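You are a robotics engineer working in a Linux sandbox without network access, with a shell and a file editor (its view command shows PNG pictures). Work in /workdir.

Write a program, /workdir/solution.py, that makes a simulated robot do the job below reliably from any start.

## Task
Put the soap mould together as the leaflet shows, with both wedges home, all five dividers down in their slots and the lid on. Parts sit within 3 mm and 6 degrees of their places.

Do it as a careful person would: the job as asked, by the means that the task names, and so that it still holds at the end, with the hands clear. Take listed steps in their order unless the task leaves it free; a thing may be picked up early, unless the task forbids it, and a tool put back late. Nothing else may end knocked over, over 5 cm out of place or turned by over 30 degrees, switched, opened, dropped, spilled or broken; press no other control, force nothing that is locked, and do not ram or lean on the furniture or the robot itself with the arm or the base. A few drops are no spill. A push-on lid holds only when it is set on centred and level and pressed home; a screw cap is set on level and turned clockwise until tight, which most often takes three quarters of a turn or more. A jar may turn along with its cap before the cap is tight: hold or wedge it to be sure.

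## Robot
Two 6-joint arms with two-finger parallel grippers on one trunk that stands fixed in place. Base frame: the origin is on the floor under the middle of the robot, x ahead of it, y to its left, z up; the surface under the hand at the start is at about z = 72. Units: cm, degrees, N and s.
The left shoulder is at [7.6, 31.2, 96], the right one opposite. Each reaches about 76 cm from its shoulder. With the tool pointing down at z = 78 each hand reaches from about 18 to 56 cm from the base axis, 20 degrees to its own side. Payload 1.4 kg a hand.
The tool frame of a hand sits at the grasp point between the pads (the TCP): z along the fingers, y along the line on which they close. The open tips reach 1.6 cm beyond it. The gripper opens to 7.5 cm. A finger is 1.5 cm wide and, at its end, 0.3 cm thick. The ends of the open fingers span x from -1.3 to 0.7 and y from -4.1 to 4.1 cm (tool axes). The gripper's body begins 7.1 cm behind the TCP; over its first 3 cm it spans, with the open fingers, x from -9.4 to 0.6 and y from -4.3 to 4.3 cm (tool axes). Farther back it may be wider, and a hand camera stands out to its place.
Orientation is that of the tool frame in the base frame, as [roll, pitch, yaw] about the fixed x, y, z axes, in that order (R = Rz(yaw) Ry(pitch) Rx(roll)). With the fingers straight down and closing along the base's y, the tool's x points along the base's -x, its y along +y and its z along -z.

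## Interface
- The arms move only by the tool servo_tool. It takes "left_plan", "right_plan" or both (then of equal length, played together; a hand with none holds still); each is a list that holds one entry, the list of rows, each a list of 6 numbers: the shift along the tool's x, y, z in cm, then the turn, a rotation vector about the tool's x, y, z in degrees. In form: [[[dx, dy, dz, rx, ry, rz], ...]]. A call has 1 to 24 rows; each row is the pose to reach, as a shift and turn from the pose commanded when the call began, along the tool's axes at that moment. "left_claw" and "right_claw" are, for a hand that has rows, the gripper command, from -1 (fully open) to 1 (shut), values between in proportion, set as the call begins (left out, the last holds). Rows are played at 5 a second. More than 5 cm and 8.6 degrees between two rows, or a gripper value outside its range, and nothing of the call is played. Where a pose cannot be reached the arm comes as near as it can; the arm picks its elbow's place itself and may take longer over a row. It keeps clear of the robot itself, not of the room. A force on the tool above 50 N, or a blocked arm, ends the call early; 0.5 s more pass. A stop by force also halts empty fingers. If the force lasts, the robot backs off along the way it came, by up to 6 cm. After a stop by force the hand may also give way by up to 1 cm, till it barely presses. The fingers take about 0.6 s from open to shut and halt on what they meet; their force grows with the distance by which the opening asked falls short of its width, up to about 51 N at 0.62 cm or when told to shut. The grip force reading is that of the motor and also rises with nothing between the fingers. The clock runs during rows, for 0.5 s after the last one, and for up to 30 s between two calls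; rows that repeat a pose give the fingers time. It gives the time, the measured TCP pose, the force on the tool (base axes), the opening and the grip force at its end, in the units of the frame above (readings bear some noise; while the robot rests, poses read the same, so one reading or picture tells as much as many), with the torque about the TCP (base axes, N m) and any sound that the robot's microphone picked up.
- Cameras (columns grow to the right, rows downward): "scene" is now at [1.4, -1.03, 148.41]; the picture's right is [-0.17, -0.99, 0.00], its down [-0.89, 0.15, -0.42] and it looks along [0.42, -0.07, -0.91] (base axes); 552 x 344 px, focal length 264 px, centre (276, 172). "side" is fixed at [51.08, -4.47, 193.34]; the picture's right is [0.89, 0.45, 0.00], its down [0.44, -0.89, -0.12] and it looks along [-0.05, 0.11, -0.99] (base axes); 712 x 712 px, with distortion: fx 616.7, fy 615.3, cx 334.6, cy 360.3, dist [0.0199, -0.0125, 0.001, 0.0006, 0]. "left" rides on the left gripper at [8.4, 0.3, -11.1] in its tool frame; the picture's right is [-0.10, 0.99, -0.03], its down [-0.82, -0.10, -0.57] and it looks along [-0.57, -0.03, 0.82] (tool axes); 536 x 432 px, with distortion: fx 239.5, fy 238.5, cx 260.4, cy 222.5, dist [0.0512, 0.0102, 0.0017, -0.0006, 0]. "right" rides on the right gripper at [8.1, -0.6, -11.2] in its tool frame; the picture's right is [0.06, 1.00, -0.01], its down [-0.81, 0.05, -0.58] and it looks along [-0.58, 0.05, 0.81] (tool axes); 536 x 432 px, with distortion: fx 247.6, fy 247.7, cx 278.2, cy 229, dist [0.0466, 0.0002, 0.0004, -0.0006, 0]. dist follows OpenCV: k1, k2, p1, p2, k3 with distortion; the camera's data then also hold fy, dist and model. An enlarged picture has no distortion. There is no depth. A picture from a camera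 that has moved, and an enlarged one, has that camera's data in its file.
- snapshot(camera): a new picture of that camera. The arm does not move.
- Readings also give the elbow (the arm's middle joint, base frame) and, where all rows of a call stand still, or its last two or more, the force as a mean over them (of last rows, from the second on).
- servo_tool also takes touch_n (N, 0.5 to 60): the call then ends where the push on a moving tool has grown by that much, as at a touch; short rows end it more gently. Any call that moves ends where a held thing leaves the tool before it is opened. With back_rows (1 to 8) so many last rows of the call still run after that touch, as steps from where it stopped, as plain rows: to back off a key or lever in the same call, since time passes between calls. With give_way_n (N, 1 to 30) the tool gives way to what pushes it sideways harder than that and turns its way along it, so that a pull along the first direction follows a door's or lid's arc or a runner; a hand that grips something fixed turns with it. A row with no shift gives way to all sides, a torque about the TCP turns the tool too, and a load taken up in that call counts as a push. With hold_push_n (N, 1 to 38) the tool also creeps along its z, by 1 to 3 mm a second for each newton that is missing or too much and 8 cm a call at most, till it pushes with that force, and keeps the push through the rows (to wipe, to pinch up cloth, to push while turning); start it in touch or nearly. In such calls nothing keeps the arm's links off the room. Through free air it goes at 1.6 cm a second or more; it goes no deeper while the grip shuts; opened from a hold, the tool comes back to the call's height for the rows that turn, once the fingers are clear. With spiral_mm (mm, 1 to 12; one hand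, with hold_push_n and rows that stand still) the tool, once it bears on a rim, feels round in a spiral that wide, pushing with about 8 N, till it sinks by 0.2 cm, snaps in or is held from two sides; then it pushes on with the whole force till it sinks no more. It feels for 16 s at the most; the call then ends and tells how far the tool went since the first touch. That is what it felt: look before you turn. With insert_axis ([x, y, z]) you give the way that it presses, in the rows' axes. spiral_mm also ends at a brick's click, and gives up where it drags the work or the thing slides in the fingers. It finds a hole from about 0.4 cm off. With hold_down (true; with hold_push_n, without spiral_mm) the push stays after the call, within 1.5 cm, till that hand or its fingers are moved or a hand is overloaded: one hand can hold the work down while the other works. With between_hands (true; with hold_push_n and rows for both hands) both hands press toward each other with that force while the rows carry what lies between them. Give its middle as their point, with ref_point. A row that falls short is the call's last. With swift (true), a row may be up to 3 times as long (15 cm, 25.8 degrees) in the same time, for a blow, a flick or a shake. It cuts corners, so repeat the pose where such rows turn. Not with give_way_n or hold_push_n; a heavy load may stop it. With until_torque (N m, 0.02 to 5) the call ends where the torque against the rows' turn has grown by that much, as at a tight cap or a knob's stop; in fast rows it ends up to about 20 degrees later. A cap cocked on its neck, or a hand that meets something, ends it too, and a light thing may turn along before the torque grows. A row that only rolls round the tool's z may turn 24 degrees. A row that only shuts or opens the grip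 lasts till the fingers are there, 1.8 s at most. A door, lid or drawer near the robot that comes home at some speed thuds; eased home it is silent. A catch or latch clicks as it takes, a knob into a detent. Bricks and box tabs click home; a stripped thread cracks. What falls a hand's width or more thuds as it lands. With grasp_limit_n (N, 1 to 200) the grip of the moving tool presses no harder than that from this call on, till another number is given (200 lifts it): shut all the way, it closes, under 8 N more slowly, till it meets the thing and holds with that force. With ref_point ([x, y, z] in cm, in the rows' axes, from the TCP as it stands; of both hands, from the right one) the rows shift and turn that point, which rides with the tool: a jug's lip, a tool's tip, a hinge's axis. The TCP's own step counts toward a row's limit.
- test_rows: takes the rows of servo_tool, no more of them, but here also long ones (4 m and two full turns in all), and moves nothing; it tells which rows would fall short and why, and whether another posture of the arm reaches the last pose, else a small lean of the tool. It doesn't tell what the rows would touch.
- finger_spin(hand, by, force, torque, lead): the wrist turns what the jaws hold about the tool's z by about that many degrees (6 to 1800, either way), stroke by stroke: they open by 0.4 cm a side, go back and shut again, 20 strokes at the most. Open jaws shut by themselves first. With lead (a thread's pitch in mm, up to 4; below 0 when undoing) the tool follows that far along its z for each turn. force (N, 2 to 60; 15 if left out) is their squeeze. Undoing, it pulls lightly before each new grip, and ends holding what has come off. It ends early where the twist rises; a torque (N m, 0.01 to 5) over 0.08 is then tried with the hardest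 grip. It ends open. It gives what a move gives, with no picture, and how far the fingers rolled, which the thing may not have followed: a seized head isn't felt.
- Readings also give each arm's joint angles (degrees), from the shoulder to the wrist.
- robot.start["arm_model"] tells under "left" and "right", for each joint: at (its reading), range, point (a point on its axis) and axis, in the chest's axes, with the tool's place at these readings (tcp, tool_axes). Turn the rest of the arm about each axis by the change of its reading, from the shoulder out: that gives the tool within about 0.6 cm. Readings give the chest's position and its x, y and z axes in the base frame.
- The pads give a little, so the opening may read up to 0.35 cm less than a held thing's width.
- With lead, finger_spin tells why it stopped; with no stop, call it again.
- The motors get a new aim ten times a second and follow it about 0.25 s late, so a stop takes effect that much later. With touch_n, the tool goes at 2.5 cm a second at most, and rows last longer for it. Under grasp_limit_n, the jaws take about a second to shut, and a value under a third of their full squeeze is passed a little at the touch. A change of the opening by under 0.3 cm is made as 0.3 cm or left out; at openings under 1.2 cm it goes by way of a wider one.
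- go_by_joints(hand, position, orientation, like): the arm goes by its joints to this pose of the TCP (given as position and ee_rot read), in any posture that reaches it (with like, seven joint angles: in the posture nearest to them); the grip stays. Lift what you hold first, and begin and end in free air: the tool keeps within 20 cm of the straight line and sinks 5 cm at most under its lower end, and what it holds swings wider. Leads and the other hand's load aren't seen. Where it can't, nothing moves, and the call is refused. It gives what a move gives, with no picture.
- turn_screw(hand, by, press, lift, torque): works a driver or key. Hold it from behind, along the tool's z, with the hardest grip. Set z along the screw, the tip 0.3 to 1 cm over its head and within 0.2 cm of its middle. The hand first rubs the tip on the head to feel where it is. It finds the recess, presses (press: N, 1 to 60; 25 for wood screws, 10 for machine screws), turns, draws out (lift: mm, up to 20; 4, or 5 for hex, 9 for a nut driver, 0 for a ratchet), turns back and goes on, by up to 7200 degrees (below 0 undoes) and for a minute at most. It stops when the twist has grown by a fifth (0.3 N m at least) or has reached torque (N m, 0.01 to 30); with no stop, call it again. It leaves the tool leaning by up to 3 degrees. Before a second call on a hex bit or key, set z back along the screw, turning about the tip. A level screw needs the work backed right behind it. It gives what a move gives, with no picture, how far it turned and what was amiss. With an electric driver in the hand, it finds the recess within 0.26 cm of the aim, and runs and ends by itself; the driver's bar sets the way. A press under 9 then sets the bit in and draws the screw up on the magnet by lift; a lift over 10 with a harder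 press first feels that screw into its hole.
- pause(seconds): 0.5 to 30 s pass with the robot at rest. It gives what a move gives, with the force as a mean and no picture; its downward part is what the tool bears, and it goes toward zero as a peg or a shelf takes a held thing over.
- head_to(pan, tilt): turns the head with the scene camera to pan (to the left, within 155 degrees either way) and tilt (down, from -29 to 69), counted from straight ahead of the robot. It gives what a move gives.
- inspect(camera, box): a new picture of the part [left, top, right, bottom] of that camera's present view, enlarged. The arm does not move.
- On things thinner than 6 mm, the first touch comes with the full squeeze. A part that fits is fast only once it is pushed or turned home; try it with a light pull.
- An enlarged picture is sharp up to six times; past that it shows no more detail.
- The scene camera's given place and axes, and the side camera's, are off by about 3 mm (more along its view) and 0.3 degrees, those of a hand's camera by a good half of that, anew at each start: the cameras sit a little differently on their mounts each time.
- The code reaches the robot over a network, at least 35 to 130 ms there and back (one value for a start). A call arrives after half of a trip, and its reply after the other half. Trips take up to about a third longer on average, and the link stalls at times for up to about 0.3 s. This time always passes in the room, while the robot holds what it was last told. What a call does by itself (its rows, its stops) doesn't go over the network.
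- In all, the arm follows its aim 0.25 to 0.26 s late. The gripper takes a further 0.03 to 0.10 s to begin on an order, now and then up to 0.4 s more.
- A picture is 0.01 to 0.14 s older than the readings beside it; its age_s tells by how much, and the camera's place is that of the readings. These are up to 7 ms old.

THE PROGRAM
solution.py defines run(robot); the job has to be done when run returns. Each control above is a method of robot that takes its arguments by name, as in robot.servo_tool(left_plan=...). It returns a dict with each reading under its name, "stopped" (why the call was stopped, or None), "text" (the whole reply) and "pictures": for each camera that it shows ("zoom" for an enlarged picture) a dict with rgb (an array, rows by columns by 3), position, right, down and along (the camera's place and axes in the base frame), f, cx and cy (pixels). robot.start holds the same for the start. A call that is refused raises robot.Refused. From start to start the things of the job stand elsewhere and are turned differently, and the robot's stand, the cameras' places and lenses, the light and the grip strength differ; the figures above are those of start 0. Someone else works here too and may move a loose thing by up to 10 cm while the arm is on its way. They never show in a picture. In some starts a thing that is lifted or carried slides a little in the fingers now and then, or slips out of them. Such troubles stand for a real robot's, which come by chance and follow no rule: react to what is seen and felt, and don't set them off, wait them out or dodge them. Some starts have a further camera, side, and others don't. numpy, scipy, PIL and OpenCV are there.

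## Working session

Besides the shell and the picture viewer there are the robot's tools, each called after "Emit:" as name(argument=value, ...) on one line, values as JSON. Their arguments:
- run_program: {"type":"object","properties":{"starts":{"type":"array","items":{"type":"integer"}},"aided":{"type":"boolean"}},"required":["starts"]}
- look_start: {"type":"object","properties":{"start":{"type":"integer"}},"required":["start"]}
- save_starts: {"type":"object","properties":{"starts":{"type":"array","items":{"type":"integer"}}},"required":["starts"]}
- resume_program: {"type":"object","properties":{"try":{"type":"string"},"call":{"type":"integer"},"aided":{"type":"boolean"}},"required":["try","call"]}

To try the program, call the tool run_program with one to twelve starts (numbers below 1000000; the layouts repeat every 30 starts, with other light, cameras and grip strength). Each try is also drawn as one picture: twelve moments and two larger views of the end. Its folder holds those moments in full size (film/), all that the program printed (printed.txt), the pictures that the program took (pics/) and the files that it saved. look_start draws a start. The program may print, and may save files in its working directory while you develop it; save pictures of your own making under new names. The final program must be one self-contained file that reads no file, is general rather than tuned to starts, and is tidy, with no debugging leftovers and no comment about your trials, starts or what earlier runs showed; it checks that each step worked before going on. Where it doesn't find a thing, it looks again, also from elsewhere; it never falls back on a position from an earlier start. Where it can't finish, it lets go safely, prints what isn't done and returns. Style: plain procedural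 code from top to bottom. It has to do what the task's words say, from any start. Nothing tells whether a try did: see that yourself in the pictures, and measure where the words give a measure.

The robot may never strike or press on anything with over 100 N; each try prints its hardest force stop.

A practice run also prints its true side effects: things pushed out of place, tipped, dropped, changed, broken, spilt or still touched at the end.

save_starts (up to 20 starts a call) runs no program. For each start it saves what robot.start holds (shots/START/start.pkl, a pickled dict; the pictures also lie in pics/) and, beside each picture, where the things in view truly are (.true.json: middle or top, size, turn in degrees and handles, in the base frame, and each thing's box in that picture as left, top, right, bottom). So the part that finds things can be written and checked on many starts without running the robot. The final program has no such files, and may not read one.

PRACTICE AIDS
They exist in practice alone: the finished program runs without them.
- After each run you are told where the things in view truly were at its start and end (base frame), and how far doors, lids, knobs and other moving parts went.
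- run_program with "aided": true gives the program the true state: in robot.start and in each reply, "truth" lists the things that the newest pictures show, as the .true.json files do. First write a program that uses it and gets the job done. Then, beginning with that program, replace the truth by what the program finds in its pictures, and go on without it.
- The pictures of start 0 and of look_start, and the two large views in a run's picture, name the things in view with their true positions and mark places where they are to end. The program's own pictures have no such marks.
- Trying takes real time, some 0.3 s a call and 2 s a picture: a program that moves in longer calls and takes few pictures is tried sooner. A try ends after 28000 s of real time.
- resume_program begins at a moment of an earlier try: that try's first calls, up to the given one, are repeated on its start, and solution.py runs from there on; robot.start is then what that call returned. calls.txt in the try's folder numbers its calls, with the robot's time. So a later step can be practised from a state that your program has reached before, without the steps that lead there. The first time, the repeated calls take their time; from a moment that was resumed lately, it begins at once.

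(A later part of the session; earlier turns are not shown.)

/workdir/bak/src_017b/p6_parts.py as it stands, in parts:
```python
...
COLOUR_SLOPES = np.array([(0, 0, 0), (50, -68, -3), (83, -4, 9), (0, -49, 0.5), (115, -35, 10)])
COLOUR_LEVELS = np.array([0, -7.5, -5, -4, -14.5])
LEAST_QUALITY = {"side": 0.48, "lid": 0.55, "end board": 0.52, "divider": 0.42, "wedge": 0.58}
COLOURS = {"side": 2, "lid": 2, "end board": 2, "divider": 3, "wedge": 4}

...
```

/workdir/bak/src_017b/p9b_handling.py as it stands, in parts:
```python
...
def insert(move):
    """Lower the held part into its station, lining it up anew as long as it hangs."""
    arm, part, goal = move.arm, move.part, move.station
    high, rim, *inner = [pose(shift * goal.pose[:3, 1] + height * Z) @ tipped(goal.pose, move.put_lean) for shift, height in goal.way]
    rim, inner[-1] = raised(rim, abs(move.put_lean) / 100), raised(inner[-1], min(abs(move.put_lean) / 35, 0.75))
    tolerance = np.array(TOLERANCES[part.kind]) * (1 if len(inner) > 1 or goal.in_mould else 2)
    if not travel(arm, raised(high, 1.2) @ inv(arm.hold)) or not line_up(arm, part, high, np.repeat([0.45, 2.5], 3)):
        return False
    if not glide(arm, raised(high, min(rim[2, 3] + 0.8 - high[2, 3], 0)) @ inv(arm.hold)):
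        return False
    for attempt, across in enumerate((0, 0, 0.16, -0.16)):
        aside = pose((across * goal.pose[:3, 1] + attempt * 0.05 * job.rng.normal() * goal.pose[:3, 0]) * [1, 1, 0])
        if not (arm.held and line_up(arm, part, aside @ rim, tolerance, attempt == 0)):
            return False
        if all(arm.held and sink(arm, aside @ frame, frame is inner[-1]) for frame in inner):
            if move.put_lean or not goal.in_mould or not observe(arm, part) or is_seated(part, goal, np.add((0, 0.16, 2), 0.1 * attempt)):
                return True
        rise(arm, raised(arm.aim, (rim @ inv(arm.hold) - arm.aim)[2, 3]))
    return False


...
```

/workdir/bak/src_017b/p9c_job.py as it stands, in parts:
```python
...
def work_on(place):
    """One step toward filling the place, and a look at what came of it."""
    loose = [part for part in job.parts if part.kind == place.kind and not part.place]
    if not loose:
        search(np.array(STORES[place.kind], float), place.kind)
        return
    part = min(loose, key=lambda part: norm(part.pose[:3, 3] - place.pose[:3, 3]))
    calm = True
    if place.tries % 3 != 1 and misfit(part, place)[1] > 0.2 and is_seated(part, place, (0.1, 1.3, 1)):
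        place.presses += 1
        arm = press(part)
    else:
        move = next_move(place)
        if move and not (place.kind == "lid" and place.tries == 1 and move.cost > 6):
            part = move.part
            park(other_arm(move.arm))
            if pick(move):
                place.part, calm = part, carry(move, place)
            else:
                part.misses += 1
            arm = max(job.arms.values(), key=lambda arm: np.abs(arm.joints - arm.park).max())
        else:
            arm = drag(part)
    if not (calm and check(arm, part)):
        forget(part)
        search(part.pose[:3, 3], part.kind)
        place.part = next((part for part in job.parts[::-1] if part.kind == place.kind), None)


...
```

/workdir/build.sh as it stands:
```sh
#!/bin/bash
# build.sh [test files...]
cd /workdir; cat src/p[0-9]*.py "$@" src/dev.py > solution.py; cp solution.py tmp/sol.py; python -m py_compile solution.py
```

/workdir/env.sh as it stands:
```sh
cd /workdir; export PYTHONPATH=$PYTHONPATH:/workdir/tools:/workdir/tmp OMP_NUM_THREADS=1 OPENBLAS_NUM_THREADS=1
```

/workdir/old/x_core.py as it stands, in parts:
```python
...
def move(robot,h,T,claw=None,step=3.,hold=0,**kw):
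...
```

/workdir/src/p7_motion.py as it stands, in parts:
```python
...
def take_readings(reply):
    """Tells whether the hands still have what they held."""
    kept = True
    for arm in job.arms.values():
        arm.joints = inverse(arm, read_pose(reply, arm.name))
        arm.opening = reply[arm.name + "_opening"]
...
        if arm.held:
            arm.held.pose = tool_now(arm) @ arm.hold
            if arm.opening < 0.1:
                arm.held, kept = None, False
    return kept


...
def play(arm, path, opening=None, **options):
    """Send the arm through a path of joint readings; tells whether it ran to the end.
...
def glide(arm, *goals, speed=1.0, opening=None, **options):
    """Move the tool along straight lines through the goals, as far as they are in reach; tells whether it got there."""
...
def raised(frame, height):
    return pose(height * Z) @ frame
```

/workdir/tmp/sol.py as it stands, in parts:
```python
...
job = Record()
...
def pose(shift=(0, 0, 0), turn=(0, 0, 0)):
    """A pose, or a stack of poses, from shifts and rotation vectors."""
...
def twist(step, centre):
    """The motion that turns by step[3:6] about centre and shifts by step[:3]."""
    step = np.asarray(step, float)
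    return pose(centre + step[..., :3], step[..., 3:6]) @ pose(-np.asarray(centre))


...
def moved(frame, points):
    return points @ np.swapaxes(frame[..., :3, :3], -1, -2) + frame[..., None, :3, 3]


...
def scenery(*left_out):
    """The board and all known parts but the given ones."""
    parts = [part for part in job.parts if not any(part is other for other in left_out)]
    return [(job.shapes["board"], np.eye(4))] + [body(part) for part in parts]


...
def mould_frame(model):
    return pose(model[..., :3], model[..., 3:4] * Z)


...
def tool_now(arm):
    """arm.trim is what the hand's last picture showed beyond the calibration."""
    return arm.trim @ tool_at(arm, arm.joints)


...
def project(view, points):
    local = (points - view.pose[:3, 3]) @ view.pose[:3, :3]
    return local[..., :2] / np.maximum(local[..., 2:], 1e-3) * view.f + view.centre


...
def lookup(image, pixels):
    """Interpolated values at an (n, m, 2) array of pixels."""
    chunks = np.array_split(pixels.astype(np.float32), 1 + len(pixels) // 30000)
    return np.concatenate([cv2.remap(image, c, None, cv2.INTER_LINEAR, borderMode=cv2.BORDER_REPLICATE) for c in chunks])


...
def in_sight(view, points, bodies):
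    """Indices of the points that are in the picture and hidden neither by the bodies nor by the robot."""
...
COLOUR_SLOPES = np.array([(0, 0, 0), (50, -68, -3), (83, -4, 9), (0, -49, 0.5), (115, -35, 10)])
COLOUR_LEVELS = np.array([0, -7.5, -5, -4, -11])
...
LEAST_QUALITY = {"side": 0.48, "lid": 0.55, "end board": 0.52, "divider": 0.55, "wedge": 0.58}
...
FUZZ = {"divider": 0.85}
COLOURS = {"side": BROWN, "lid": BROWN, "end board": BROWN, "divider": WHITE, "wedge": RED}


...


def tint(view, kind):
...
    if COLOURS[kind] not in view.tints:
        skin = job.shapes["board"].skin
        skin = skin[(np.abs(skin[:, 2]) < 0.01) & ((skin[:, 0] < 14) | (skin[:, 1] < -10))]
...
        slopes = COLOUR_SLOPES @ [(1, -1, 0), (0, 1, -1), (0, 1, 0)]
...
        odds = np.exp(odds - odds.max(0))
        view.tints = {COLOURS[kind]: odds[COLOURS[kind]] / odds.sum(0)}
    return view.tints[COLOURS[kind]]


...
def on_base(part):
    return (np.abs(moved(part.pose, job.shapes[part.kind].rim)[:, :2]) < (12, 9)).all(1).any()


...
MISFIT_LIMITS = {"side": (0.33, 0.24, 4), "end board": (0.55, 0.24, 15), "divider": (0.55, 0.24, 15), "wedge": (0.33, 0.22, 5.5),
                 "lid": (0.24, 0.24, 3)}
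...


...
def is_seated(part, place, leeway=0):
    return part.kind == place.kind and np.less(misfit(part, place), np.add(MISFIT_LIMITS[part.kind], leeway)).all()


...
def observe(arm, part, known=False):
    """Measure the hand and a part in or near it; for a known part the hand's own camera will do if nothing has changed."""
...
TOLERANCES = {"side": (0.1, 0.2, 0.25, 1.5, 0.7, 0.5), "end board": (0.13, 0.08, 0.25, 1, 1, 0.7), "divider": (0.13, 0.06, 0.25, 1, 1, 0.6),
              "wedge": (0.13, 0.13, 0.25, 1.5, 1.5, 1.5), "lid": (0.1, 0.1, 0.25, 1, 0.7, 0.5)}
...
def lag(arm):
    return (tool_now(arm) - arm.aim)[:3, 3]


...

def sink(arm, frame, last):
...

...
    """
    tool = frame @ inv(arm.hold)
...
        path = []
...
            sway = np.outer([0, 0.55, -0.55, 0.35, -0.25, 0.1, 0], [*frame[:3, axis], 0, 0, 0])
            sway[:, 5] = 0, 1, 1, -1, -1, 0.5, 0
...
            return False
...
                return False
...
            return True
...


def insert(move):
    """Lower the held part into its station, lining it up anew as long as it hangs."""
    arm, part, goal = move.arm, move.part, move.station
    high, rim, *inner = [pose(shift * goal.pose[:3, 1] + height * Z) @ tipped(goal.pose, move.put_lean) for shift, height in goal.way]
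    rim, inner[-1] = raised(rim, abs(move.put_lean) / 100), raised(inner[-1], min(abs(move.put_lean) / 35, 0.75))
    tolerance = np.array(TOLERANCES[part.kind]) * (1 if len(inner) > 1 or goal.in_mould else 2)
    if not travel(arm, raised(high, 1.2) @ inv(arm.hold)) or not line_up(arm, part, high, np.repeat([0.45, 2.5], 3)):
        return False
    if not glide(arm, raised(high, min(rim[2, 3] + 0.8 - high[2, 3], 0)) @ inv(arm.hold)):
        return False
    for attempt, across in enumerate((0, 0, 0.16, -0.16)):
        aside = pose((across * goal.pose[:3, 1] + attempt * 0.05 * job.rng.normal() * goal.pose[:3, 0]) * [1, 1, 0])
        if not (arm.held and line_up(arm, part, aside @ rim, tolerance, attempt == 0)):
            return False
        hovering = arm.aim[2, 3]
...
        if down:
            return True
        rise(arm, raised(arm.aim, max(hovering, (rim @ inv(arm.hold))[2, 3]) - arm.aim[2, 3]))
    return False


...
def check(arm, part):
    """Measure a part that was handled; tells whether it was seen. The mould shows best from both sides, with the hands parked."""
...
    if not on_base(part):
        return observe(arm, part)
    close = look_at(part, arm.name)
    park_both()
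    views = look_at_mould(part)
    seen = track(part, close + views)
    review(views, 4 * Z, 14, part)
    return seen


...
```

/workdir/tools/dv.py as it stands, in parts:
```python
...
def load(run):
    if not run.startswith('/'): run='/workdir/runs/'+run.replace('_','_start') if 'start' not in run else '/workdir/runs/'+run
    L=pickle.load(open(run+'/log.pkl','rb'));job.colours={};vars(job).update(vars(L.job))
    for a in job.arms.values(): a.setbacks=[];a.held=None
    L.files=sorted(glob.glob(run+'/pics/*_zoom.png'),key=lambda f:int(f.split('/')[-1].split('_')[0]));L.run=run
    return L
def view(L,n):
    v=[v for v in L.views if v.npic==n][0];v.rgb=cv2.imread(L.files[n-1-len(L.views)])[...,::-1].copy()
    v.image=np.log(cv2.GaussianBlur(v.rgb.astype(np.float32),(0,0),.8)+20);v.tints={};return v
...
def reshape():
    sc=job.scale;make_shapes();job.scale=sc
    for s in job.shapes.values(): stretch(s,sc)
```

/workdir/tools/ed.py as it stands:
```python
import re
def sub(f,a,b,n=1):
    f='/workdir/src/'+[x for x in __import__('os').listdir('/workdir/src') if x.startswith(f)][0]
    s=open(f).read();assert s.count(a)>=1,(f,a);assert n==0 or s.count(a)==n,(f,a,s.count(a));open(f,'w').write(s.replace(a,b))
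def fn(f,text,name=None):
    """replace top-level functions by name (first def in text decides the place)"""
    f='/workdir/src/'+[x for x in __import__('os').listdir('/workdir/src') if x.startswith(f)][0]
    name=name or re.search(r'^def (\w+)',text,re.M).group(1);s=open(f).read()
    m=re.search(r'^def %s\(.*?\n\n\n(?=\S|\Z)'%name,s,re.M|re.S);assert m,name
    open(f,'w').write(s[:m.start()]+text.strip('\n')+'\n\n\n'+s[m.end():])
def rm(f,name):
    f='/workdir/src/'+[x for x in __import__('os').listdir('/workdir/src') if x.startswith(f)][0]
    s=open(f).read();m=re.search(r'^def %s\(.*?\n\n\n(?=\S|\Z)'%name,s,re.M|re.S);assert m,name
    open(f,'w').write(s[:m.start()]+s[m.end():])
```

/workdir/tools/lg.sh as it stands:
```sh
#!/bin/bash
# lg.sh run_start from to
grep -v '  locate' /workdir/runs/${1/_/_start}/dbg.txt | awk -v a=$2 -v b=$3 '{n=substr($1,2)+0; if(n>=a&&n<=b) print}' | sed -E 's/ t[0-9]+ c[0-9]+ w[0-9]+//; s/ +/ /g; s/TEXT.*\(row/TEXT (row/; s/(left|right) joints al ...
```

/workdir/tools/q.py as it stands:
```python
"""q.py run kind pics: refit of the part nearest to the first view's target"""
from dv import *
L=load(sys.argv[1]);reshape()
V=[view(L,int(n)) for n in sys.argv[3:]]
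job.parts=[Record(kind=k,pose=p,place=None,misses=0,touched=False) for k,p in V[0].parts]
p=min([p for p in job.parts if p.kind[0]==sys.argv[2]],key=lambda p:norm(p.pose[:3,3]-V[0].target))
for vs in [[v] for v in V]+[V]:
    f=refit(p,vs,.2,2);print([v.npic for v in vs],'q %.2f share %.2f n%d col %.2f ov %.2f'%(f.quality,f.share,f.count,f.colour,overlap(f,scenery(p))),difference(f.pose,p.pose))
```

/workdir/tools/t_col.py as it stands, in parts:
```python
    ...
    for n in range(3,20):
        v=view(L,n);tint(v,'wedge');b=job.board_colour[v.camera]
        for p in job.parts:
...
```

```bash
. /workdir/env.sh; python - <<'E'
from ed import *
fn('p9b','''def sink(arm, frame, last):
    """Lower the held part to this pose; tells whether it got there.

    The soft arm pushes outward as it pushes down, so a part that sticks is eased off the wall.
    In case it hangs on a rim, it is then swayed lightly, first the way in which it has least play.
    """
    tool = frame @ inv(arm.hold)
    aim, home = raised(tool, -0.5 * last), tool[2, 3] + (0.2 if last else 0.45)
    for axis in (None, *np.argsort(TOLERANCES[arm.held.kind][:2])):
        path = []
        if axis is not None:
            sway = np.outer([0, 0.55, -0.55, 0.35, -0.25, 0.1, 0], [*frame[:3, axis], 0, 0, 0])
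            sway[:, 5] = 0, 1, 1, -1, -1, 0.5, 0
            path = twist(sway, frame[:3, 3]) @ raised(aim, lag(arm)[2] - 0.35)
        if not glide(arm, *path, aim, speed=0.3 if len(path) else 0.45):
            return False
        if tool_now(arm)[2, 3] > home and norm(arm.force[:2]) > 2.5:
            if not glide(arm, pose(np.clip(arm.force * [1, 1, 0] / 6, -1, 1)) @ aim, aim, speed=0.3):
                return False
        if tool_now(arm)[2, 3] < home:
            return True
    return tool_now(arm)[2, 3] < tool[2, 3] + 0.45
''')
sub('p7','''        arm.opening = reply[arm.name + "_opening"]
''','''        arm.opening = reply[arm.name + "_opening"]
        arm.force = reply[arm.name + "_wrist_force"] @ mould_frame(job.model)[:3, :3]
''')
sub('p9b','''        if all(arm.held and sink(arm, aside @ frame, frame is inner[-1]) for frame in inner):
            if move.put_lean or not goal.in_mould or not observe(arm, part) or is_seated(part, goal, np.add((0, 0.16, 2), 0.1 * attempt)):
                return True
''','''        down = all(arm.held and sink(arm, aside @ frame, frame is inner[-1]) for frame in inner)
        if arm.held and goal.in_mould and not move.put_lean and observe(arm, part):
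            # What is well into its slots or pocket isn't pulled out again: the mould would come along.
            down = is_seated(part, goal, STARTED if len(inner) > 1 else np.add((0, 0.16, 2), 0.1 * attempt))
        if down:
            return True
''')
sub('p9a','''                 "lid": (0.24, 0.24, 3)}
''','''                 "lid": (0.24, 0.24, 3)}
# The leeway for a part that only needs a push from above.
STARTED = 0.2, 1.6, 2
''')
sub('p9c','(0.1, 1.3, 1)','STARTED')
sub('p9c','''    if not on_base(part):
        return observe''','''    part.touched = True
    if not on_base(part):
        return observe''')
fn('p6','''def usual_colour(view, name, points, otherwise):
    """The median colour at the points, from this view or from the camera's last one that showed them."""
    points = points[in_sight(view, points, scenery())]
    if len(points) > 30:
        job.colours[view.camera, name] = np.median(lookup(view.image, project(view, points)[:, None]), axis=(0, 1))
    return job.colours.get((view.camera, name), otherwise)


def tint(view, kind):
    """For each pixel, how likely it has the colour of this kind of part. Red is what is clearly redder than the wooden parts."""
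    if COLOURS[kind] not in view.tints:
        skin = job.shapes["board"].skin
        skin = skin[(np.abs(skin[:, 2]) < 0.01) & ((skin[:, 0] < 14) | (skin[:, 1] < -10))]
        board = usual_colour(view, "board", skin, np.median(view.image[::8, ::8], axis=(0, 1)))
        slopes = COLOUR_SLOPES @ [(1, -1, 0), (0, 1, -1), (0, 1, 0)]
        levels = COLOUR_LEVELS - slopes @ board
        wooden = [moved(part.pose, job.shapes[part.kind].skin[:100]) for part in job.parts if COLOURS[part.kind] == BROWN]
        wood = usual_colour(view, "wood", np.reshape(wooden, (-1, 3)), board)
        levels[RED] -= np.clip((slopes[RED] - slopes[BROWN]) @ (wood - board), -3, 7)
        odds = np.tensordot(np.float32(slopes), view.image, (1, 2)) + np.float32(levels)[:, None, None]
        odds = np.exp(odds - odds.max(0))
        view.tints = {COLOURS[kind]: odds[COLOURS[kind]] / odds.sum(0)}
    return view.tints[COLOURS[kind]]
''','tint')
sub('p6','-4, -14.5])','-4, -11])\nBROWN, WHITE, RED = 2, 3, 4')
sub('p6','''{"side": 2, "lid": 2, "end board": 2, "divider": 3, "wedge": 4}''','''{"side": BROWN, "lid": BROWN, "end board": BROWN, "divider": WHITE, "wedge": RED}''')
sub('p8','job.board_colour','job.colours')
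E
sed -i 's/job.board_colour={}/job.colours={}/' tools/dv.py; ./build.sh; python tools/q.py 020_77 w 174 175 176;  tools/lg.sh 020_73 84 150 | cut -c1-150; grep -h STOPPED runs/020_start77/dbg.txt | cut -c1-200
```

```text
[174] q 0.46 share 0.91 n58 col 0.15 ov 0.01 [-0.03 -0.18  0.08 -1.27 -0.37  1.91]
[175] q 0.87 share 0.87 n15 col 0.71 ov 0.00 [ 0.01  0.03  0.02 -0.12 -0.33  1.39]
[176] q 0.91 share 0.91 n53 col 0.81 ov 0.00 [-0.01  0.02  0.    0.99  0.67  0.32]
[174, 175, 176] q 0.85 share 0.85 n98 col 0.52 ov 0.00 [ 0.01 -0.03  0.01 -0.94  0.15 -0.18]
[87 p38] track side True .82 [ .02 -.03 .04 -1.2 .12 -.3 ] [36, 37, 38]
[88 p38] line_up False 3 [-.25 .57 -.62 -1.78 -.14 .9 ]
[88 p38] picked False 3.86
[91 p41] track side True .81 [ . -. -. -.05 -.03 -. ] [39, 40, 41]
[91 p41] PICK side left [-27.14 4.43 3.26] w 1.37 slack 1.2 cost 38.95 lean 24.0 .0 to [ . -4.63 4.84]
[92 p41] line_up False 0 [ .76 -2.28 .94 2.9 -.2 -4.84]
[92 p41] picked False 3.57
[95 p44] track side True .88 [ . -.01 .01 -.5 -.04 -.13] [42, 43, 44]
[95 p44] PICK side left [-27.13 4.42 3.26] w 1.37 slack 1.4 cost 44.45 lean 24.0 0 to [ -9. -17. 3.25]
[100 p47] track side True .88 [-.01 -.01 .01 .19 .08 .16] [45, 46, 47]
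[106 p50] line_up True 6 [-.03 -.07 .08 -.01 .16 .2 ]
[110 p50] STOPPED servo_tool stopped in row 3 (left hand): the held thing left the tool; the commanded pose is now the measured one
[112 p50] STOPPED servo_tool stopped in row 4 (left hand): the held thing left the tool; the commanded pose is now the measured one
[120 p53] track side True .85 [-.05 -.07 -1.32 -.09 4.47 -.17] [51, 52, 53]
[124 p56] track side True .82 [-.01 .01 .08 -.01 -.07 .06] [54, 55, 56]
[124 p56] picked True 1.33
[124 p56] INSERT left 0 [ -9. -17. 3.25]
[130 p59] track side True .8 [-.02 .04 . -.17 .19 .19] [57, 58, 59]
[130 p59] line_up True 3 [-.25 .01 .13 .03 .23 -.06]
[135 p62] track side True .8 [ .02 -.05 .06 .1 -.1 -.12] [60, 61, 62]
[135 p62] line_up True 3 [-. -.04 .19 .23 .03 -.18]
[136 p62] sink True 1 .38 [.1, .4, 1.5]
[136 p62] insert True 1.33 hold [-.02 -.01 -.06 .06 .09 -.08]
[142 p65] track side True .84 [-.06 .01 .02 -.47 .11 .1 ] [63, 64, 65]
[142 p65] PICK side left [ -9.06 -17.01 3.27] w 1.37 slack 1.4 cost 17.5 lean .0 .0 to [ . -4.63 4.84]
[147 p68] track side True .85 [-.02 .03 -.02 .15 -.02 .04] [66, 67, 68]
[104 p47 t174 c50 w274] STOPPED servo_tool stopped in row 4 (left hand): the held thing left the tool; the commanded pose is now the measured one
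```

```bash
. /workdir/env.sh; cd /workdir; ls; wc -l src/*.py; cat build.sh; cat src/p9c_job.py
```

```text
__pycache__
bak
build.sh
env.sh
old
pics
runs
shots
solution.py
src
start0
tmp
tools
    74 src/dev.py
    66 src/p1_geometry.py
   158 src/p2_shapes.py
    44 src/p3_kinematics.py
    70 src/p4_calibration.py
   234 src/p5_vision.py
   238 src/p6_parts.py
   195 src/p7_motion.py
   161 src/p8_survey.py
   288 src/p9a_planning.py
   372 src/p9b_handling.py
   123 src/p9c_job.py
    24 src/t_rep.py
    19 src/t_self.py
     6 src/t_sides.py
     7 src/t_survey.py
  2079 total
#!/bin/bash
# build.sh [test files...]
cd /workdir; cat src/p[0-9]*.py "$@" src/dev.py > solution.py; cp solution.py tmp/sol.py; python -m py_compile solution.py
# ---------------------------------------------------------------- the job

def holder():
    return next((arm for arm in job.arms.values() if arm.held), None)


def carry(move, place):
    """Bring the held part to a station, planning anew where it has slid or doesn't go in; tells whether it was set down."""
    part = move.part
    for attempt in range(8):
        first = open_places()[0]
        in_turn = first.kind == part.kind or (first.kind != "side" and part.kind != "lid")
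        as_planned = move.arm.held and displacement(part.kind, move.arm.hold, inv(move.grasp)) < 1
        if not (in_turn and as_planned and attempt <= move.station.in_mould):
            move = (in_turn and attempt < 5 and plan(part, place)) or plan(part, None)
        if not move:
            break
        if move.station.next_grasp is not None:
            hand_over(move)
        elif insert(move):
            part.pose = move.station.pose
            release(move)
            return True
        elif move.arm.held:
            move.arm.setbacks.append(move.station.pose @ move.grasp)
            rise(move.arm, raised(move.arm.aim, 3))
            if observe(move.arm, part) and part.kind != "lid":
                review(look_at_mould(part), 4 * Z, 14)
        if not holder():
            return False
    put_down(holder())
    return False


def put_down(arm):
    """Lower the held part, however it sits in the hand, onto the free front of the board and let go."""
    part = arm.held
    tool = pose((0, -15.5, 0) - np.append(part.pose[:2, 3], lowest(part))) @ tool_now(arm)
    if effort(arm, tool) < np.inf:
        travel(arm, raised(tool, 4))
    gap = headroom(height_map(scenery(part)), moved(part.pose, job.shapes[part.kind].rim))
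    glide(arm, raised(arm.aim, -max(gap, 0) - 0.3), speed=0.7)
    release(Record(arm=arm, part=part, width=arm.opening, put_lean=0))


def next_move(place):
    """The best move toward filling the place; the part that was begun with comes first."""
    loose = [part for part in job.parts if part.kind == place.kind and not part.place]
    for parts in ([part for part in loose if part is place.part], [part for part in loose if part is not place.part]):
        moves = [move for move in (plan(part, place) for part in parts) if move]
        if moves:
            return min(moves, key=lambda move: move.cost)
        if parts and on_base(parts[0]):
            break
    return None


def check(arm, part):
    """Measure a part that was handled; tells whether it was seen. The mould shows best from both sides, with the hands parked."""
    part.touched = True
    if not on_base(part):
        return observe(arm, part)
    close = look_at(part, arm.name)
    park_both()
    views = look_at_mould(part)
    seen = track(part, close + views)
    review(views, 4 * Z, 14, part)
    return seen


def work_on(place):
    """One step toward filling the place, and a look at what came of it."""
    loose = [part for part in job.parts if part.kind == place.kind and not part.place]
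    if not loose:
        search(np.array(STORES[place.kind], float), place.kind)
        return
    part = min(loose, key=lambda part: norm(part.pose[:3, 3] - place.pose[:3, 3]))
    calm = True
    if place.tries % 3 != 1 and misfit(part, place)[1] > 0.2 and is_seated(part, place, STARTED):
        place.presses += 1
        arm = press(part)
    else:
        move = next_move(place)
        if move and not (place.kind == "lid" and place.tries == 1 and move.cost > 6):
            part = move.part
            park(other_arm(move.arm))
            if pick(move):
                place.part, calm = part, carry(move, place)
            else:
                part.misses += 1
            arm = max(job.arms.values(), key=lambda arm: np.abs(arm.joints - arm.park).max())
        else:
            arm = drag(part)
    if not (calm and check(arm, part)):
        forget(part)
        search(part.pose[:3, 3], part.kind)
        place.part = next((part for part in job.parts[::-1] if part.kind == place.kind), None)


def assemble():
    find_parts(survey())
    job.places, job.grasps = make_places(), {kind: grasp_set(kind) for kind in COUNTS}
    while open_places() and open_places()[0].tries < 12:
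        place = open_places()[0]
        place.tries += 1
        try:
            work_on(place)
        except (job.robot.Refused, ValueError) as error:
            print(f"A step with the {place.kind} was broken off: {error}")
            if holder():
                put_down(holder())
            search(4 * Z, place.kind)
    park_both()


def run(robot):
    start_job(robot)
    if not find_board():
        print("Not done: the work board with the mould's base wasn't found.")
        return
    assemble()
    if open_places():
        print("Not done, not in place:", ", ".join(place.kind for place in open_places()))
```

```bash
. /workdir/env.sh; cd /workdir; cat src/p9b_handling.py
```

```text
# ---------------------------------------------------------------- keeping track of the parts

def look(camera, target, radius, part=None):
    """A list with a located view of target, or an empty one. The part counts as scenery unless it was touched."""
    view, left_out = photograph(camera, target, radius), part if part and part.touched else None
    if view is None or not (locate(view, target, 0.45, 0.6, left_out, 0.09) or locate(view, target, 1.1, 1.5, left_out, 0.09)):
        return []
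    if norm(difference(view.pose, camera_at(camera, view.reading, job.model))[3:5]) > 1.8:
        return []
    learn_from(view, target)
    return [view]


def look_at(part, *cameras):
    radius = 14 if part.kind in ("side", "lid") else 11
    return [view for camera in cameras for view in look(camera, part.pose[:3, 3] - Z, radius, part)]


def displacement(kind, a, b):
    """How far the part's edges lie apart between two poses at the most."""
    rim = job.shapes[kind].rim[:60]
    return norm(moved(a, rim) - moved(b, rim), axis=-1).max(-1)


def track(part, views, pinch=None):
    """Update the pose of a part that is about where it was; tells whether the views show it.

    A part that is held can hardly do more than slide and turn between the pads, which close along pinch.
    The further off a match is, and the less of it shows, the better it has to be.
    """
    views = [view for view in views if view is not None]
    if not views:
        return False
    held, shift, turn, least = pinch is not None, 0.2, 2, LEAST_QUALITY[part.kind]
    if held:
        shift, turn = 0.2 - 0.1 * pinch ** 2, 0.5 + 1.5 * pinch ** 2
    best = refit(part, views, shift, turn)
    for place in job.places:
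        if best.quality < least + 0.15 and place.kind == part.kind and norm((place.pose - part.pose)[:3, 3]) < 1.3:
            best = max(best, refit(part, views, 0.1, 1, nearest_seat(part, place)), key=lambda fit: fit.quality)
    for confined in [True] * held + [False] * (not held or part.kind != "divider"):
        if best.quality > least + 0.15:
            break
        steps = job.rng.normal(size=(4000, 6)) * np.repeat([1, 15] if confined else [0.8, 10], 3)
        frames = twist(in_plane(steps, pinch) if confined else steps, part.pose[:3, 3]) @ part.pose
        evidence = [clues(view, part.kind, part) for view in views]
        for frame in rough_search(job.shapes[part.kind], evidence, frames, confined, pinch if confined else Z):
            fit = refit(part, views, shift, turn if confined else 2, frame)
            doubt = 16 / (1 + fit.count) + 0.02 * displacement(part.kind, fit.pose, part.pose)
            if fit.quality - doubt > max(best.quality - 0.03, least):
                best = fit
    if best.quality < least:
        return False
    part.pose, part.quality, part.touched = best.pose, best.quality, is_held(part)
    return True


def observe(arm, part, known=False):
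    """Measure the hand and a part in or near it; for a known part the hand's own camera will do if nothing has changed."""
    views = look_at(part, arm.name)
    if arm.held:
        part.pose = tool_now(arm) @ arm.hold
    if known:
        fit = refit(part, views, 0.1, 0.7)
        if fit.quality > 0.45 and displacement(part.kind, fit.pose, part.pose) < 0.25:
            return True
    if not track(part, views + look_at(part, "scene", other_arm(arm).name), tool_now(arm)[:3, 1] if arm.held else None):
        return False
    if arm.held:
        arm.hold = inv(tool_now(arm)) @ part.pose
    return True


def is_held(part):
    return any(arm.held is part for arm in job.arms.values())


def review(views, centre, radius, measured=None):
    """Follow or forget the parts around centre that the views don't show where they were."""
    for part in job.parts:
        if part is measured or is_held(part) or (part.place and missing("lid")) or norm(part.pose[:2, 3] - centre[:2]) > radius:
            continue
        fit = refit(part, views, 0.1, 1)
        if fit.count < 60:
            continue
        if fit.quality > LEAST_QUALITY[part.kind] + 0.1:
            part.pose = fit.pose
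        elif not track(part, views):
            forget(part)
    assign_places()


def assign_places():
    """Note which parts are in their places. There is more leeway for one that was seated before or has been pressed."""
    for part in job.parts:
        before, part.place = part.place, None
        for place in open_places():
            if not is_held(part) and is_seated(part, place, np.array([0.06, 0.05, 1]) * min((place is before) + place.presses, 3)):
                part.place = place
                if part.kind in PLATES:
                    part.pose = nearest_seat(part, place)


def open_places():
    return [place for place in job.places if not any(part.place is place for part in job.parts)]


def look_at_mould(part=None):
    return [view for camera in ("scene", *job.arms) for view in look(camera, 4 * Z, 13, part)]


def hunt_all(views, centre, radius):
    for kind in COUNTS:
        guesses = [place.pose for place in open_places() if place.kind == kind and norm(place.pose[:3, 3] - centre) < radius]
        while missing(kind) and hunt(kind, views, centre, radius, guesses):
            assign_places()


def search(centre, kind):
    """Take stock around centre, and then further and further away as long as a part of this kind is missing."""
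    centre = np.append(np.clip(centre[:2], (-36, -20), (36, 10)), 2)
    areas = sorted(grid((-28, 0, 28), (-14, 5), [2]), key=lambda area: norm(area - centre))
    for target in [centre] + areas:
        park_both()
        views = [view for camera in ("scene", *job.arms) for view in look(camera, target, 20)]
        arm = job.arms["left" if moved(mould_frame(job.model), target)[0, 1] > 0 else "right"]
        for direction in ((-0.5, -0.4, 1), (0.5, -0.4, 1)):
            travel(arm, viewpoint(arm, target, direction, 28, 13), OPEN)
            views += look(arm.name, target, 20)
        hunt_all(views, target, 18)
        review(views, target, 18)
        hunt_all(views, target, 18)
        if not missing(kind):
            return


# ---------------------------------------------------------------- picking and putting

TOLERANCES = {"side": (0.1, 0.2, 0.25, 1.5, 0.7, 0.5), "end board": (0.13, 0.08, 0.25, 1, 1, 0.7), "divider": (0.13, 0.06, 0.25, 1, 1, 0.6),
              "wedge": (0.13, 0.13, 0.25, 1.5, 1.5, 1.5), "lid": (0.1, 0.1, 0.25, 1, 0.7, 0.5)}


def grip(arm, opening, force=200):
    play(arm, [arm.command - arm.sag] * 2, opening, grasp_limit_n=force)


def lag(arm):
    return (tool_now(arm) - arm.aim)[:3, 3]


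def lowest(part):
    return moved(part.pose, job.shapes[part.kind].rim)[:, 2].min()


def rise(arm, goal, speed=1.0):
    """Glide up to goal, making up for friction and for stops when a part settles in the fingers."""
    for _ in range(2):
        if glide(arm, goal, speed=speed):
            break
    if lag(arm)[2] < -0.5:
        glide(arm, raised(arm.aim, min(-lag(arm)[2], 2.5)), speed=speed)


def line_up(arm, part, goal, tolerance, known=False):
    """Hover and correct by sight. goal is the pose for a held part, else the tool's offset from the part.

    The hand always comes down onto its aim, so that the joints' friction acts alike each time.
    """
    before = part.pose
    for attempt in range(6):
        aim = goal @ inv(arm.hold) if arm.held else part.pose @ goal
        if norm(difference(aim, arm.aim)[3:]) > 12 or not glide(arm, raised(aim, 1.2), aim, speed=0.7):
            return False
        arm.sag = arm.sag + 0.6 * (arm.command - arm.sag - arm.joints)
        if not observe(arm, part, known or attempt > 0):
            return False
        if displacement(part.kind, part.pose, goal if arm.held else before) > (3 if arm.held else 1):
            return False
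        error = inv(goal) @ part.pose if arm.held else inv(part.pose @ goal) @ tool_now(arm)
        if (np.abs(difference(error, np.eye(4))) < np.multiply(tolerance, 1 + 0.15 * attempt)).all():
            break
    return True


def ease_out(arm):
    """Draw a side out of its rack with a leaning hand; a firm grip would jam it there."""
    height = tool_now(arm)[2, 3] + 2
    for _ in range(5):
        if tool_now(arm)[2, 3] < height:
            glide(arm, raised(arm.aim, 1.3), speed=0.5)


def lift(arm, shift, tool):
    """Raise the held part by shift, and further if it has slid down in the fingers."""
    part = arm.held
    height = lowest(part) + shift[2]
    rise(arm, pose(shift) @ tool)
    for _ in range(2):
        if not (arm.held and observe(arm, part, True) and lowest(part) < height - 0.8):
            break
        rise(arm, raised(arm.aim, height - lowest(part)))


def pick(move):
    """Take the part and lift it clear; tells whether the hand has it."""
    arm, part = move.arm, move.part
    offset, opening = straddle(move.grasp, move.width, move.pick_lean)
    tool, (_, closing, pointing) = part.pose @ offset, (part.pose @ move.grasp)[:3, :3].T
    up = unit(Z - closing[2] * closing) if abs(closing[2]) < 0.9 else -pointing
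    hover = (moved(part.pose, job.shapes[part.kind].rim) @ up).max() + 0.8 - (moved(tool, hand_points(opening + 1)) @ up).min()
    by_thin_edges = part.kind == "divider" and move.width > 1
    opening += 1.2 if by_thin_edges else move.slack
    arm.setbacks.append(tool)
    hovering = pose(hover * up) @ tool
    if not (travel(arm, raised(hovering, max(1.2, move.lift - hover)), opening)
            and line_up(arm, part, inv(part.pose) @ hovering, (0.2, 0.12, 0.2, 0.7 if move.width > 4 else 1.5, 1.5, 1.5))):
        return False
    tool, part.touched = part.pose @ offset, True
    glide(arm, pose(0.6 * up) @ tool, speed=0.7)
    tool = raised(tool, -np.clip(lag(arm)[2], -0.5, 0.5))
    glide(arm, raised(tool, -0.8 * by_thin_edges), speed=0.5)
    if lag(arm) @ up < 1.2:
        if part.kind != "divider" or by_thin_edges:
            grip(arm, 0, 4 if move.pick_lean else 10)
        if move.pick_lean:
            ease_out(arm)
        grip(arm, 0, 14 if by_thin_edges else 200)
        if abs(arm.opening - move.width) < min(0.6, 0.6 * move.width):
            arm.held, arm.hold = part, inv(move.grasp)
            lift(arm, move.lift * unit(Z + up * [1, 1, 0] / 2), tool)
            if arm.held:
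                arm.setbacks.pop()
                return True
        grip(arm, opening)
    rise(arm, raised(hovering, 2))
    return False


def sink(arm, frame, last):
    """Lower the held part to this pose; tells whether it got there.

    The soft arm pushes outward as it pushes down, so a part that sticks is eased off the wall.
    In case it hangs on a rim, it is then swayed lightly, first the way in which it has least play.
    """
    tool = frame @ inv(arm.hold)
    aim, home = raised(tool, -0.5 * last), tool[2, 3] + (0.2 if last else 0.45)
    for axis in (None, *np.argsort(TOLERANCES[arm.held.kind][:2])):
        path = []
        if axis is not None:
            sway = np.outer([0, 0.55, -0.55, 0.35, -0.25, 0.1, 0], [*frame[:3, axis], 0, 0, 0])
            sway[:, 5] = 0, 1, 1, -1, -1, 0.5, 0
            path = twist(sway, frame[:3, 3]) @ raised(aim, lag(arm)[2] - 0.35)
        if not glide(arm, *path, aim, speed=0.3 if len(path) else 0.45):
            return False
        if tool_now(arm)[2, 3] > home and norm(arm.force[:2]) > 2.5:
            if not glide(arm, pose(np.clip(arm.force * [1, 1, 0] / 6, -1, 1)) @ aim, aim, speed=0.3):
                return False
        if tool_now(arm)[2, 3] < home:
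            return True
    return tool_now(arm)[2, 3] < tool[2, 3] + 0.45


def insert(move):
    """Lower the held part into its station, lining it up anew as long as it hangs."""
    arm, part, goal = move.arm, move.part, move.station
    high, rim, *inner = [pose(shift * goal.pose[:3, 1] + height * Z) @ tipped(goal.pose, move.put_lean) for shift, height in goal.way]
    rim, inner[-1] = raised(rim, abs(move.put_lean) / 100), raised(inner[-1], min(abs(move.put_lean) / 35, 0.75))
    tolerance = np.array(TOLERANCES[part.kind]) * (1 if len(inner) > 1 or goal.in_mould else 2)
    if not travel(arm, raised(high, 1.2) @ inv(arm.hold)) or not line_up(arm, part, high, np.repeat([0.45, 2.5], 3)):
        return False
    if not glide(arm, raised(high, min(rim[2, 3] + 0.8 - high[2, 3], 0)) @ inv(arm.hold)):
        return False
    for attempt, across in enumerate((0, 0, 0.16, -0.16)):
        aside = pose((across * goal.pose[:3, 1] + attempt * 0.05 * job.rng.normal() * goal.pose[:3, 0]) * [1, 1, 0])
        if not (arm.held and line_up(arm, part, aside @ rim, tolerance, attempt == 0)):
            return False
        hovering = arm.aim[2, 3]
        down = all(arm.held and sink(arm, aside @ frame, frame is inner[-1]) for frame in inner)
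        if arm.held and goal.in_mould and not move.put_lean and observe(arm, part):
            # What is well into its slots or pocket isn't pulled out again: the mould would come along.
            down = is_seated(part, goal, STARTED if len(inner) > 1 else np.add((0, 0.16, 2), 0.1 * attempt))
        if down:
            return True
        rise(arm, raised(arm.aim, max(hovering, (rim @ inv(arm.hold))[2, 3]) - arm.aim[2, 3]))
    return False


def release(move):
    """Let go and back off; a side that went in leaning is pushed upright with the lower finger."""
    arm, part = move.arm, move.part
    offset, opening = straddle(inv(arm.hold), move.width, move.put_lean)
    arm.held = None
    grip(arm, opening + 0.9)
    if move.put_lean:
        push = np.sign(move.put_lean) * np.cross(Z, part.pose[:3, 0])
        upright = part.pose @ offset
        upright = raised(upright, max(0, part.pose[2, 3] + 0.3 - moved(upright, hand_points(opening + 0.9))[:, 2].min()))
        glide(arm, pose(0.6 * push) @ upright, speed=0.3)
        glide(arm, pose((0.6 - np.clip(lag(arm) @ push, -0.6, 0)) * push) @ upright, upright, speed=0.3)
    rise(arm, raised(arm.aim, 6), 1.3)


def hand_over(move):
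    """Pass the held part to the other hand."""
    giver, taker, part, meeting = move.arm, other_arm(move.arm), move.part, move.station
    back = pose(-7 * Z)
    if not travel(giver, meeting.pose @ inv(giver.hold)):
        return
    if track(part, [photograph(giver.name, part.pose[:3, 3], 14)], tool_now(giver)[:3, 1]):
        giver.hold = inv(tool_now(giver)) @ part.pose
    if travel(taker, part.pose @ meeting.next_grasp @ back, meeting.next_width + 2):
        for distance in (4.5, 0):
            taker.sag = taker.sag + 0.6 * (taker.command - taker.sag - taker.joints)
            track(part, [photograph(taker.name, part.pose[:3, 3], 14)])
            arrived = glide(taker, part.pose @ meeting.next_grasp @ pose(-distance * Z), speed=0.7)
        if arrived and norm(lag(taker)) < 1.5:
            grip(taker, 0, 10 if meeting.next_width > 1 else 200)
            grip(taker, 0)
        if abs(taker.opening - meeting.next_width) < min(0.6, 0.6 * meeting.next_width):
            giver.held, taker.held, taker.hold = None, part, inv(meeting.next_grasp)
        empty = giver if taker.held else taker
        grip(empty, max(empty.opening, meeting.next_width) + 1.5)
        glide(empty, empty.aim @ back)
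    park(giver if taker.held else taker)


def poke(spots, *shifts):
    """Set the shut fingertips on one of the spots and move them to these shifts from it; gives the arm that did so."""
    count = 6000
    spots, leans = job.rng.choice(spots, count), job.rng.normal(size=(count, 3)) * [28, 28, 0]
    tools = pose(spots, leans) @ turned(X, 180) @ turned(Z, job.rng.uniform(0, 360, count)) @ pose(-1.6 * Z)
    ends = pose(shifts[-1] * [1, 1, 0]) @ tools
    points = hand_points(0)[::3]
    points = points[points[:, 2] < 0.3]
    heights = ndimage.maximum_filter(height_map(scenery()), 5)
    gap = np.minimum(headroom(heights, moved(tools, points)), headroom(heights, moved(ends, points)))
    costs = np.array([effort(arm, raised(tools, 4)) + effort(arm, tools) + effort(arm, ends) for arm in job.arms.values()])
    costs += np.where(gap > 0.2, 20 * (1 + tools[:, 2, 2]) + norm(spots - spots.mean(0) - shifts[-1] / 4, axis=1), np.inf)
    hand, best = np.unravel_index(costs.argmin(), costs.shape)
    arm = list(job.arms.values())[hand]
    park(other_arm(arm))
    if costs.min() < np.inf and travel(arm, raised(tools[best], 4), 0):
        for height in (2, 1):
            glide(arm, raised(tools[best], height), speed=0.7)
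            arm.sag = arm.sag + 0.6 * (arm.command - arm.sag - arm.joints)
            look(arm.name, spots[best], 11)
        glide(arm, *(pose(shifts) @ tools[best]), speed=0.5)
        rise(arm, raised(ends[best], 5))
    return arm


def press(part):
    """Push home a part that stands proud in its place."""
    rim = moved(part.pose, job.shapes[part.kind].rim)
    top = rim[rim[:, 2] > rim[:, 2].max() - 0.3].mean(0)
    return poke([top], -(5 if part.kind == "wedge" else 2) * Z)


def drag(part):
    """Slide a part that can't be grasped toward where it can, under a fingertip."""
    room, shape = room_around(part), job.shapes[part.kind]
    shifts = job.rng.uniform(-9, 9, (60, 3)) * [1, 1, 0]
    way = pose(np.linspace(0.1, 1, 10)[:, None, None] * shifts) @ part.pose
    blocked = np.maximum(-0.3 - headroom(room.heights, moved(way, shape.rim[:150])), 0).clip(0, 1).sum(0)
    costs = grasp_costs(job.grasps[part.kind], way[-1], room)[0].min((1, 2))
    far = norm(moved(mould_frame(job.model), way[-1, :, :3, 3])[:, :2] - (40, 0), axis=1)
    shift = shifts[np.argmin(np.minimum(costs, 25) + 10 * blocked + far)]
    facing = shape.facing @ part.pose[2, :3]
    top = moved(part.pose, shape.skin[facing > facing.max() - 0.05])
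    return poke(0.75 * top + 0.25 * top.mean(0), -2.8 * Z, shift + unit(shift) - 2.8 * Z)
```

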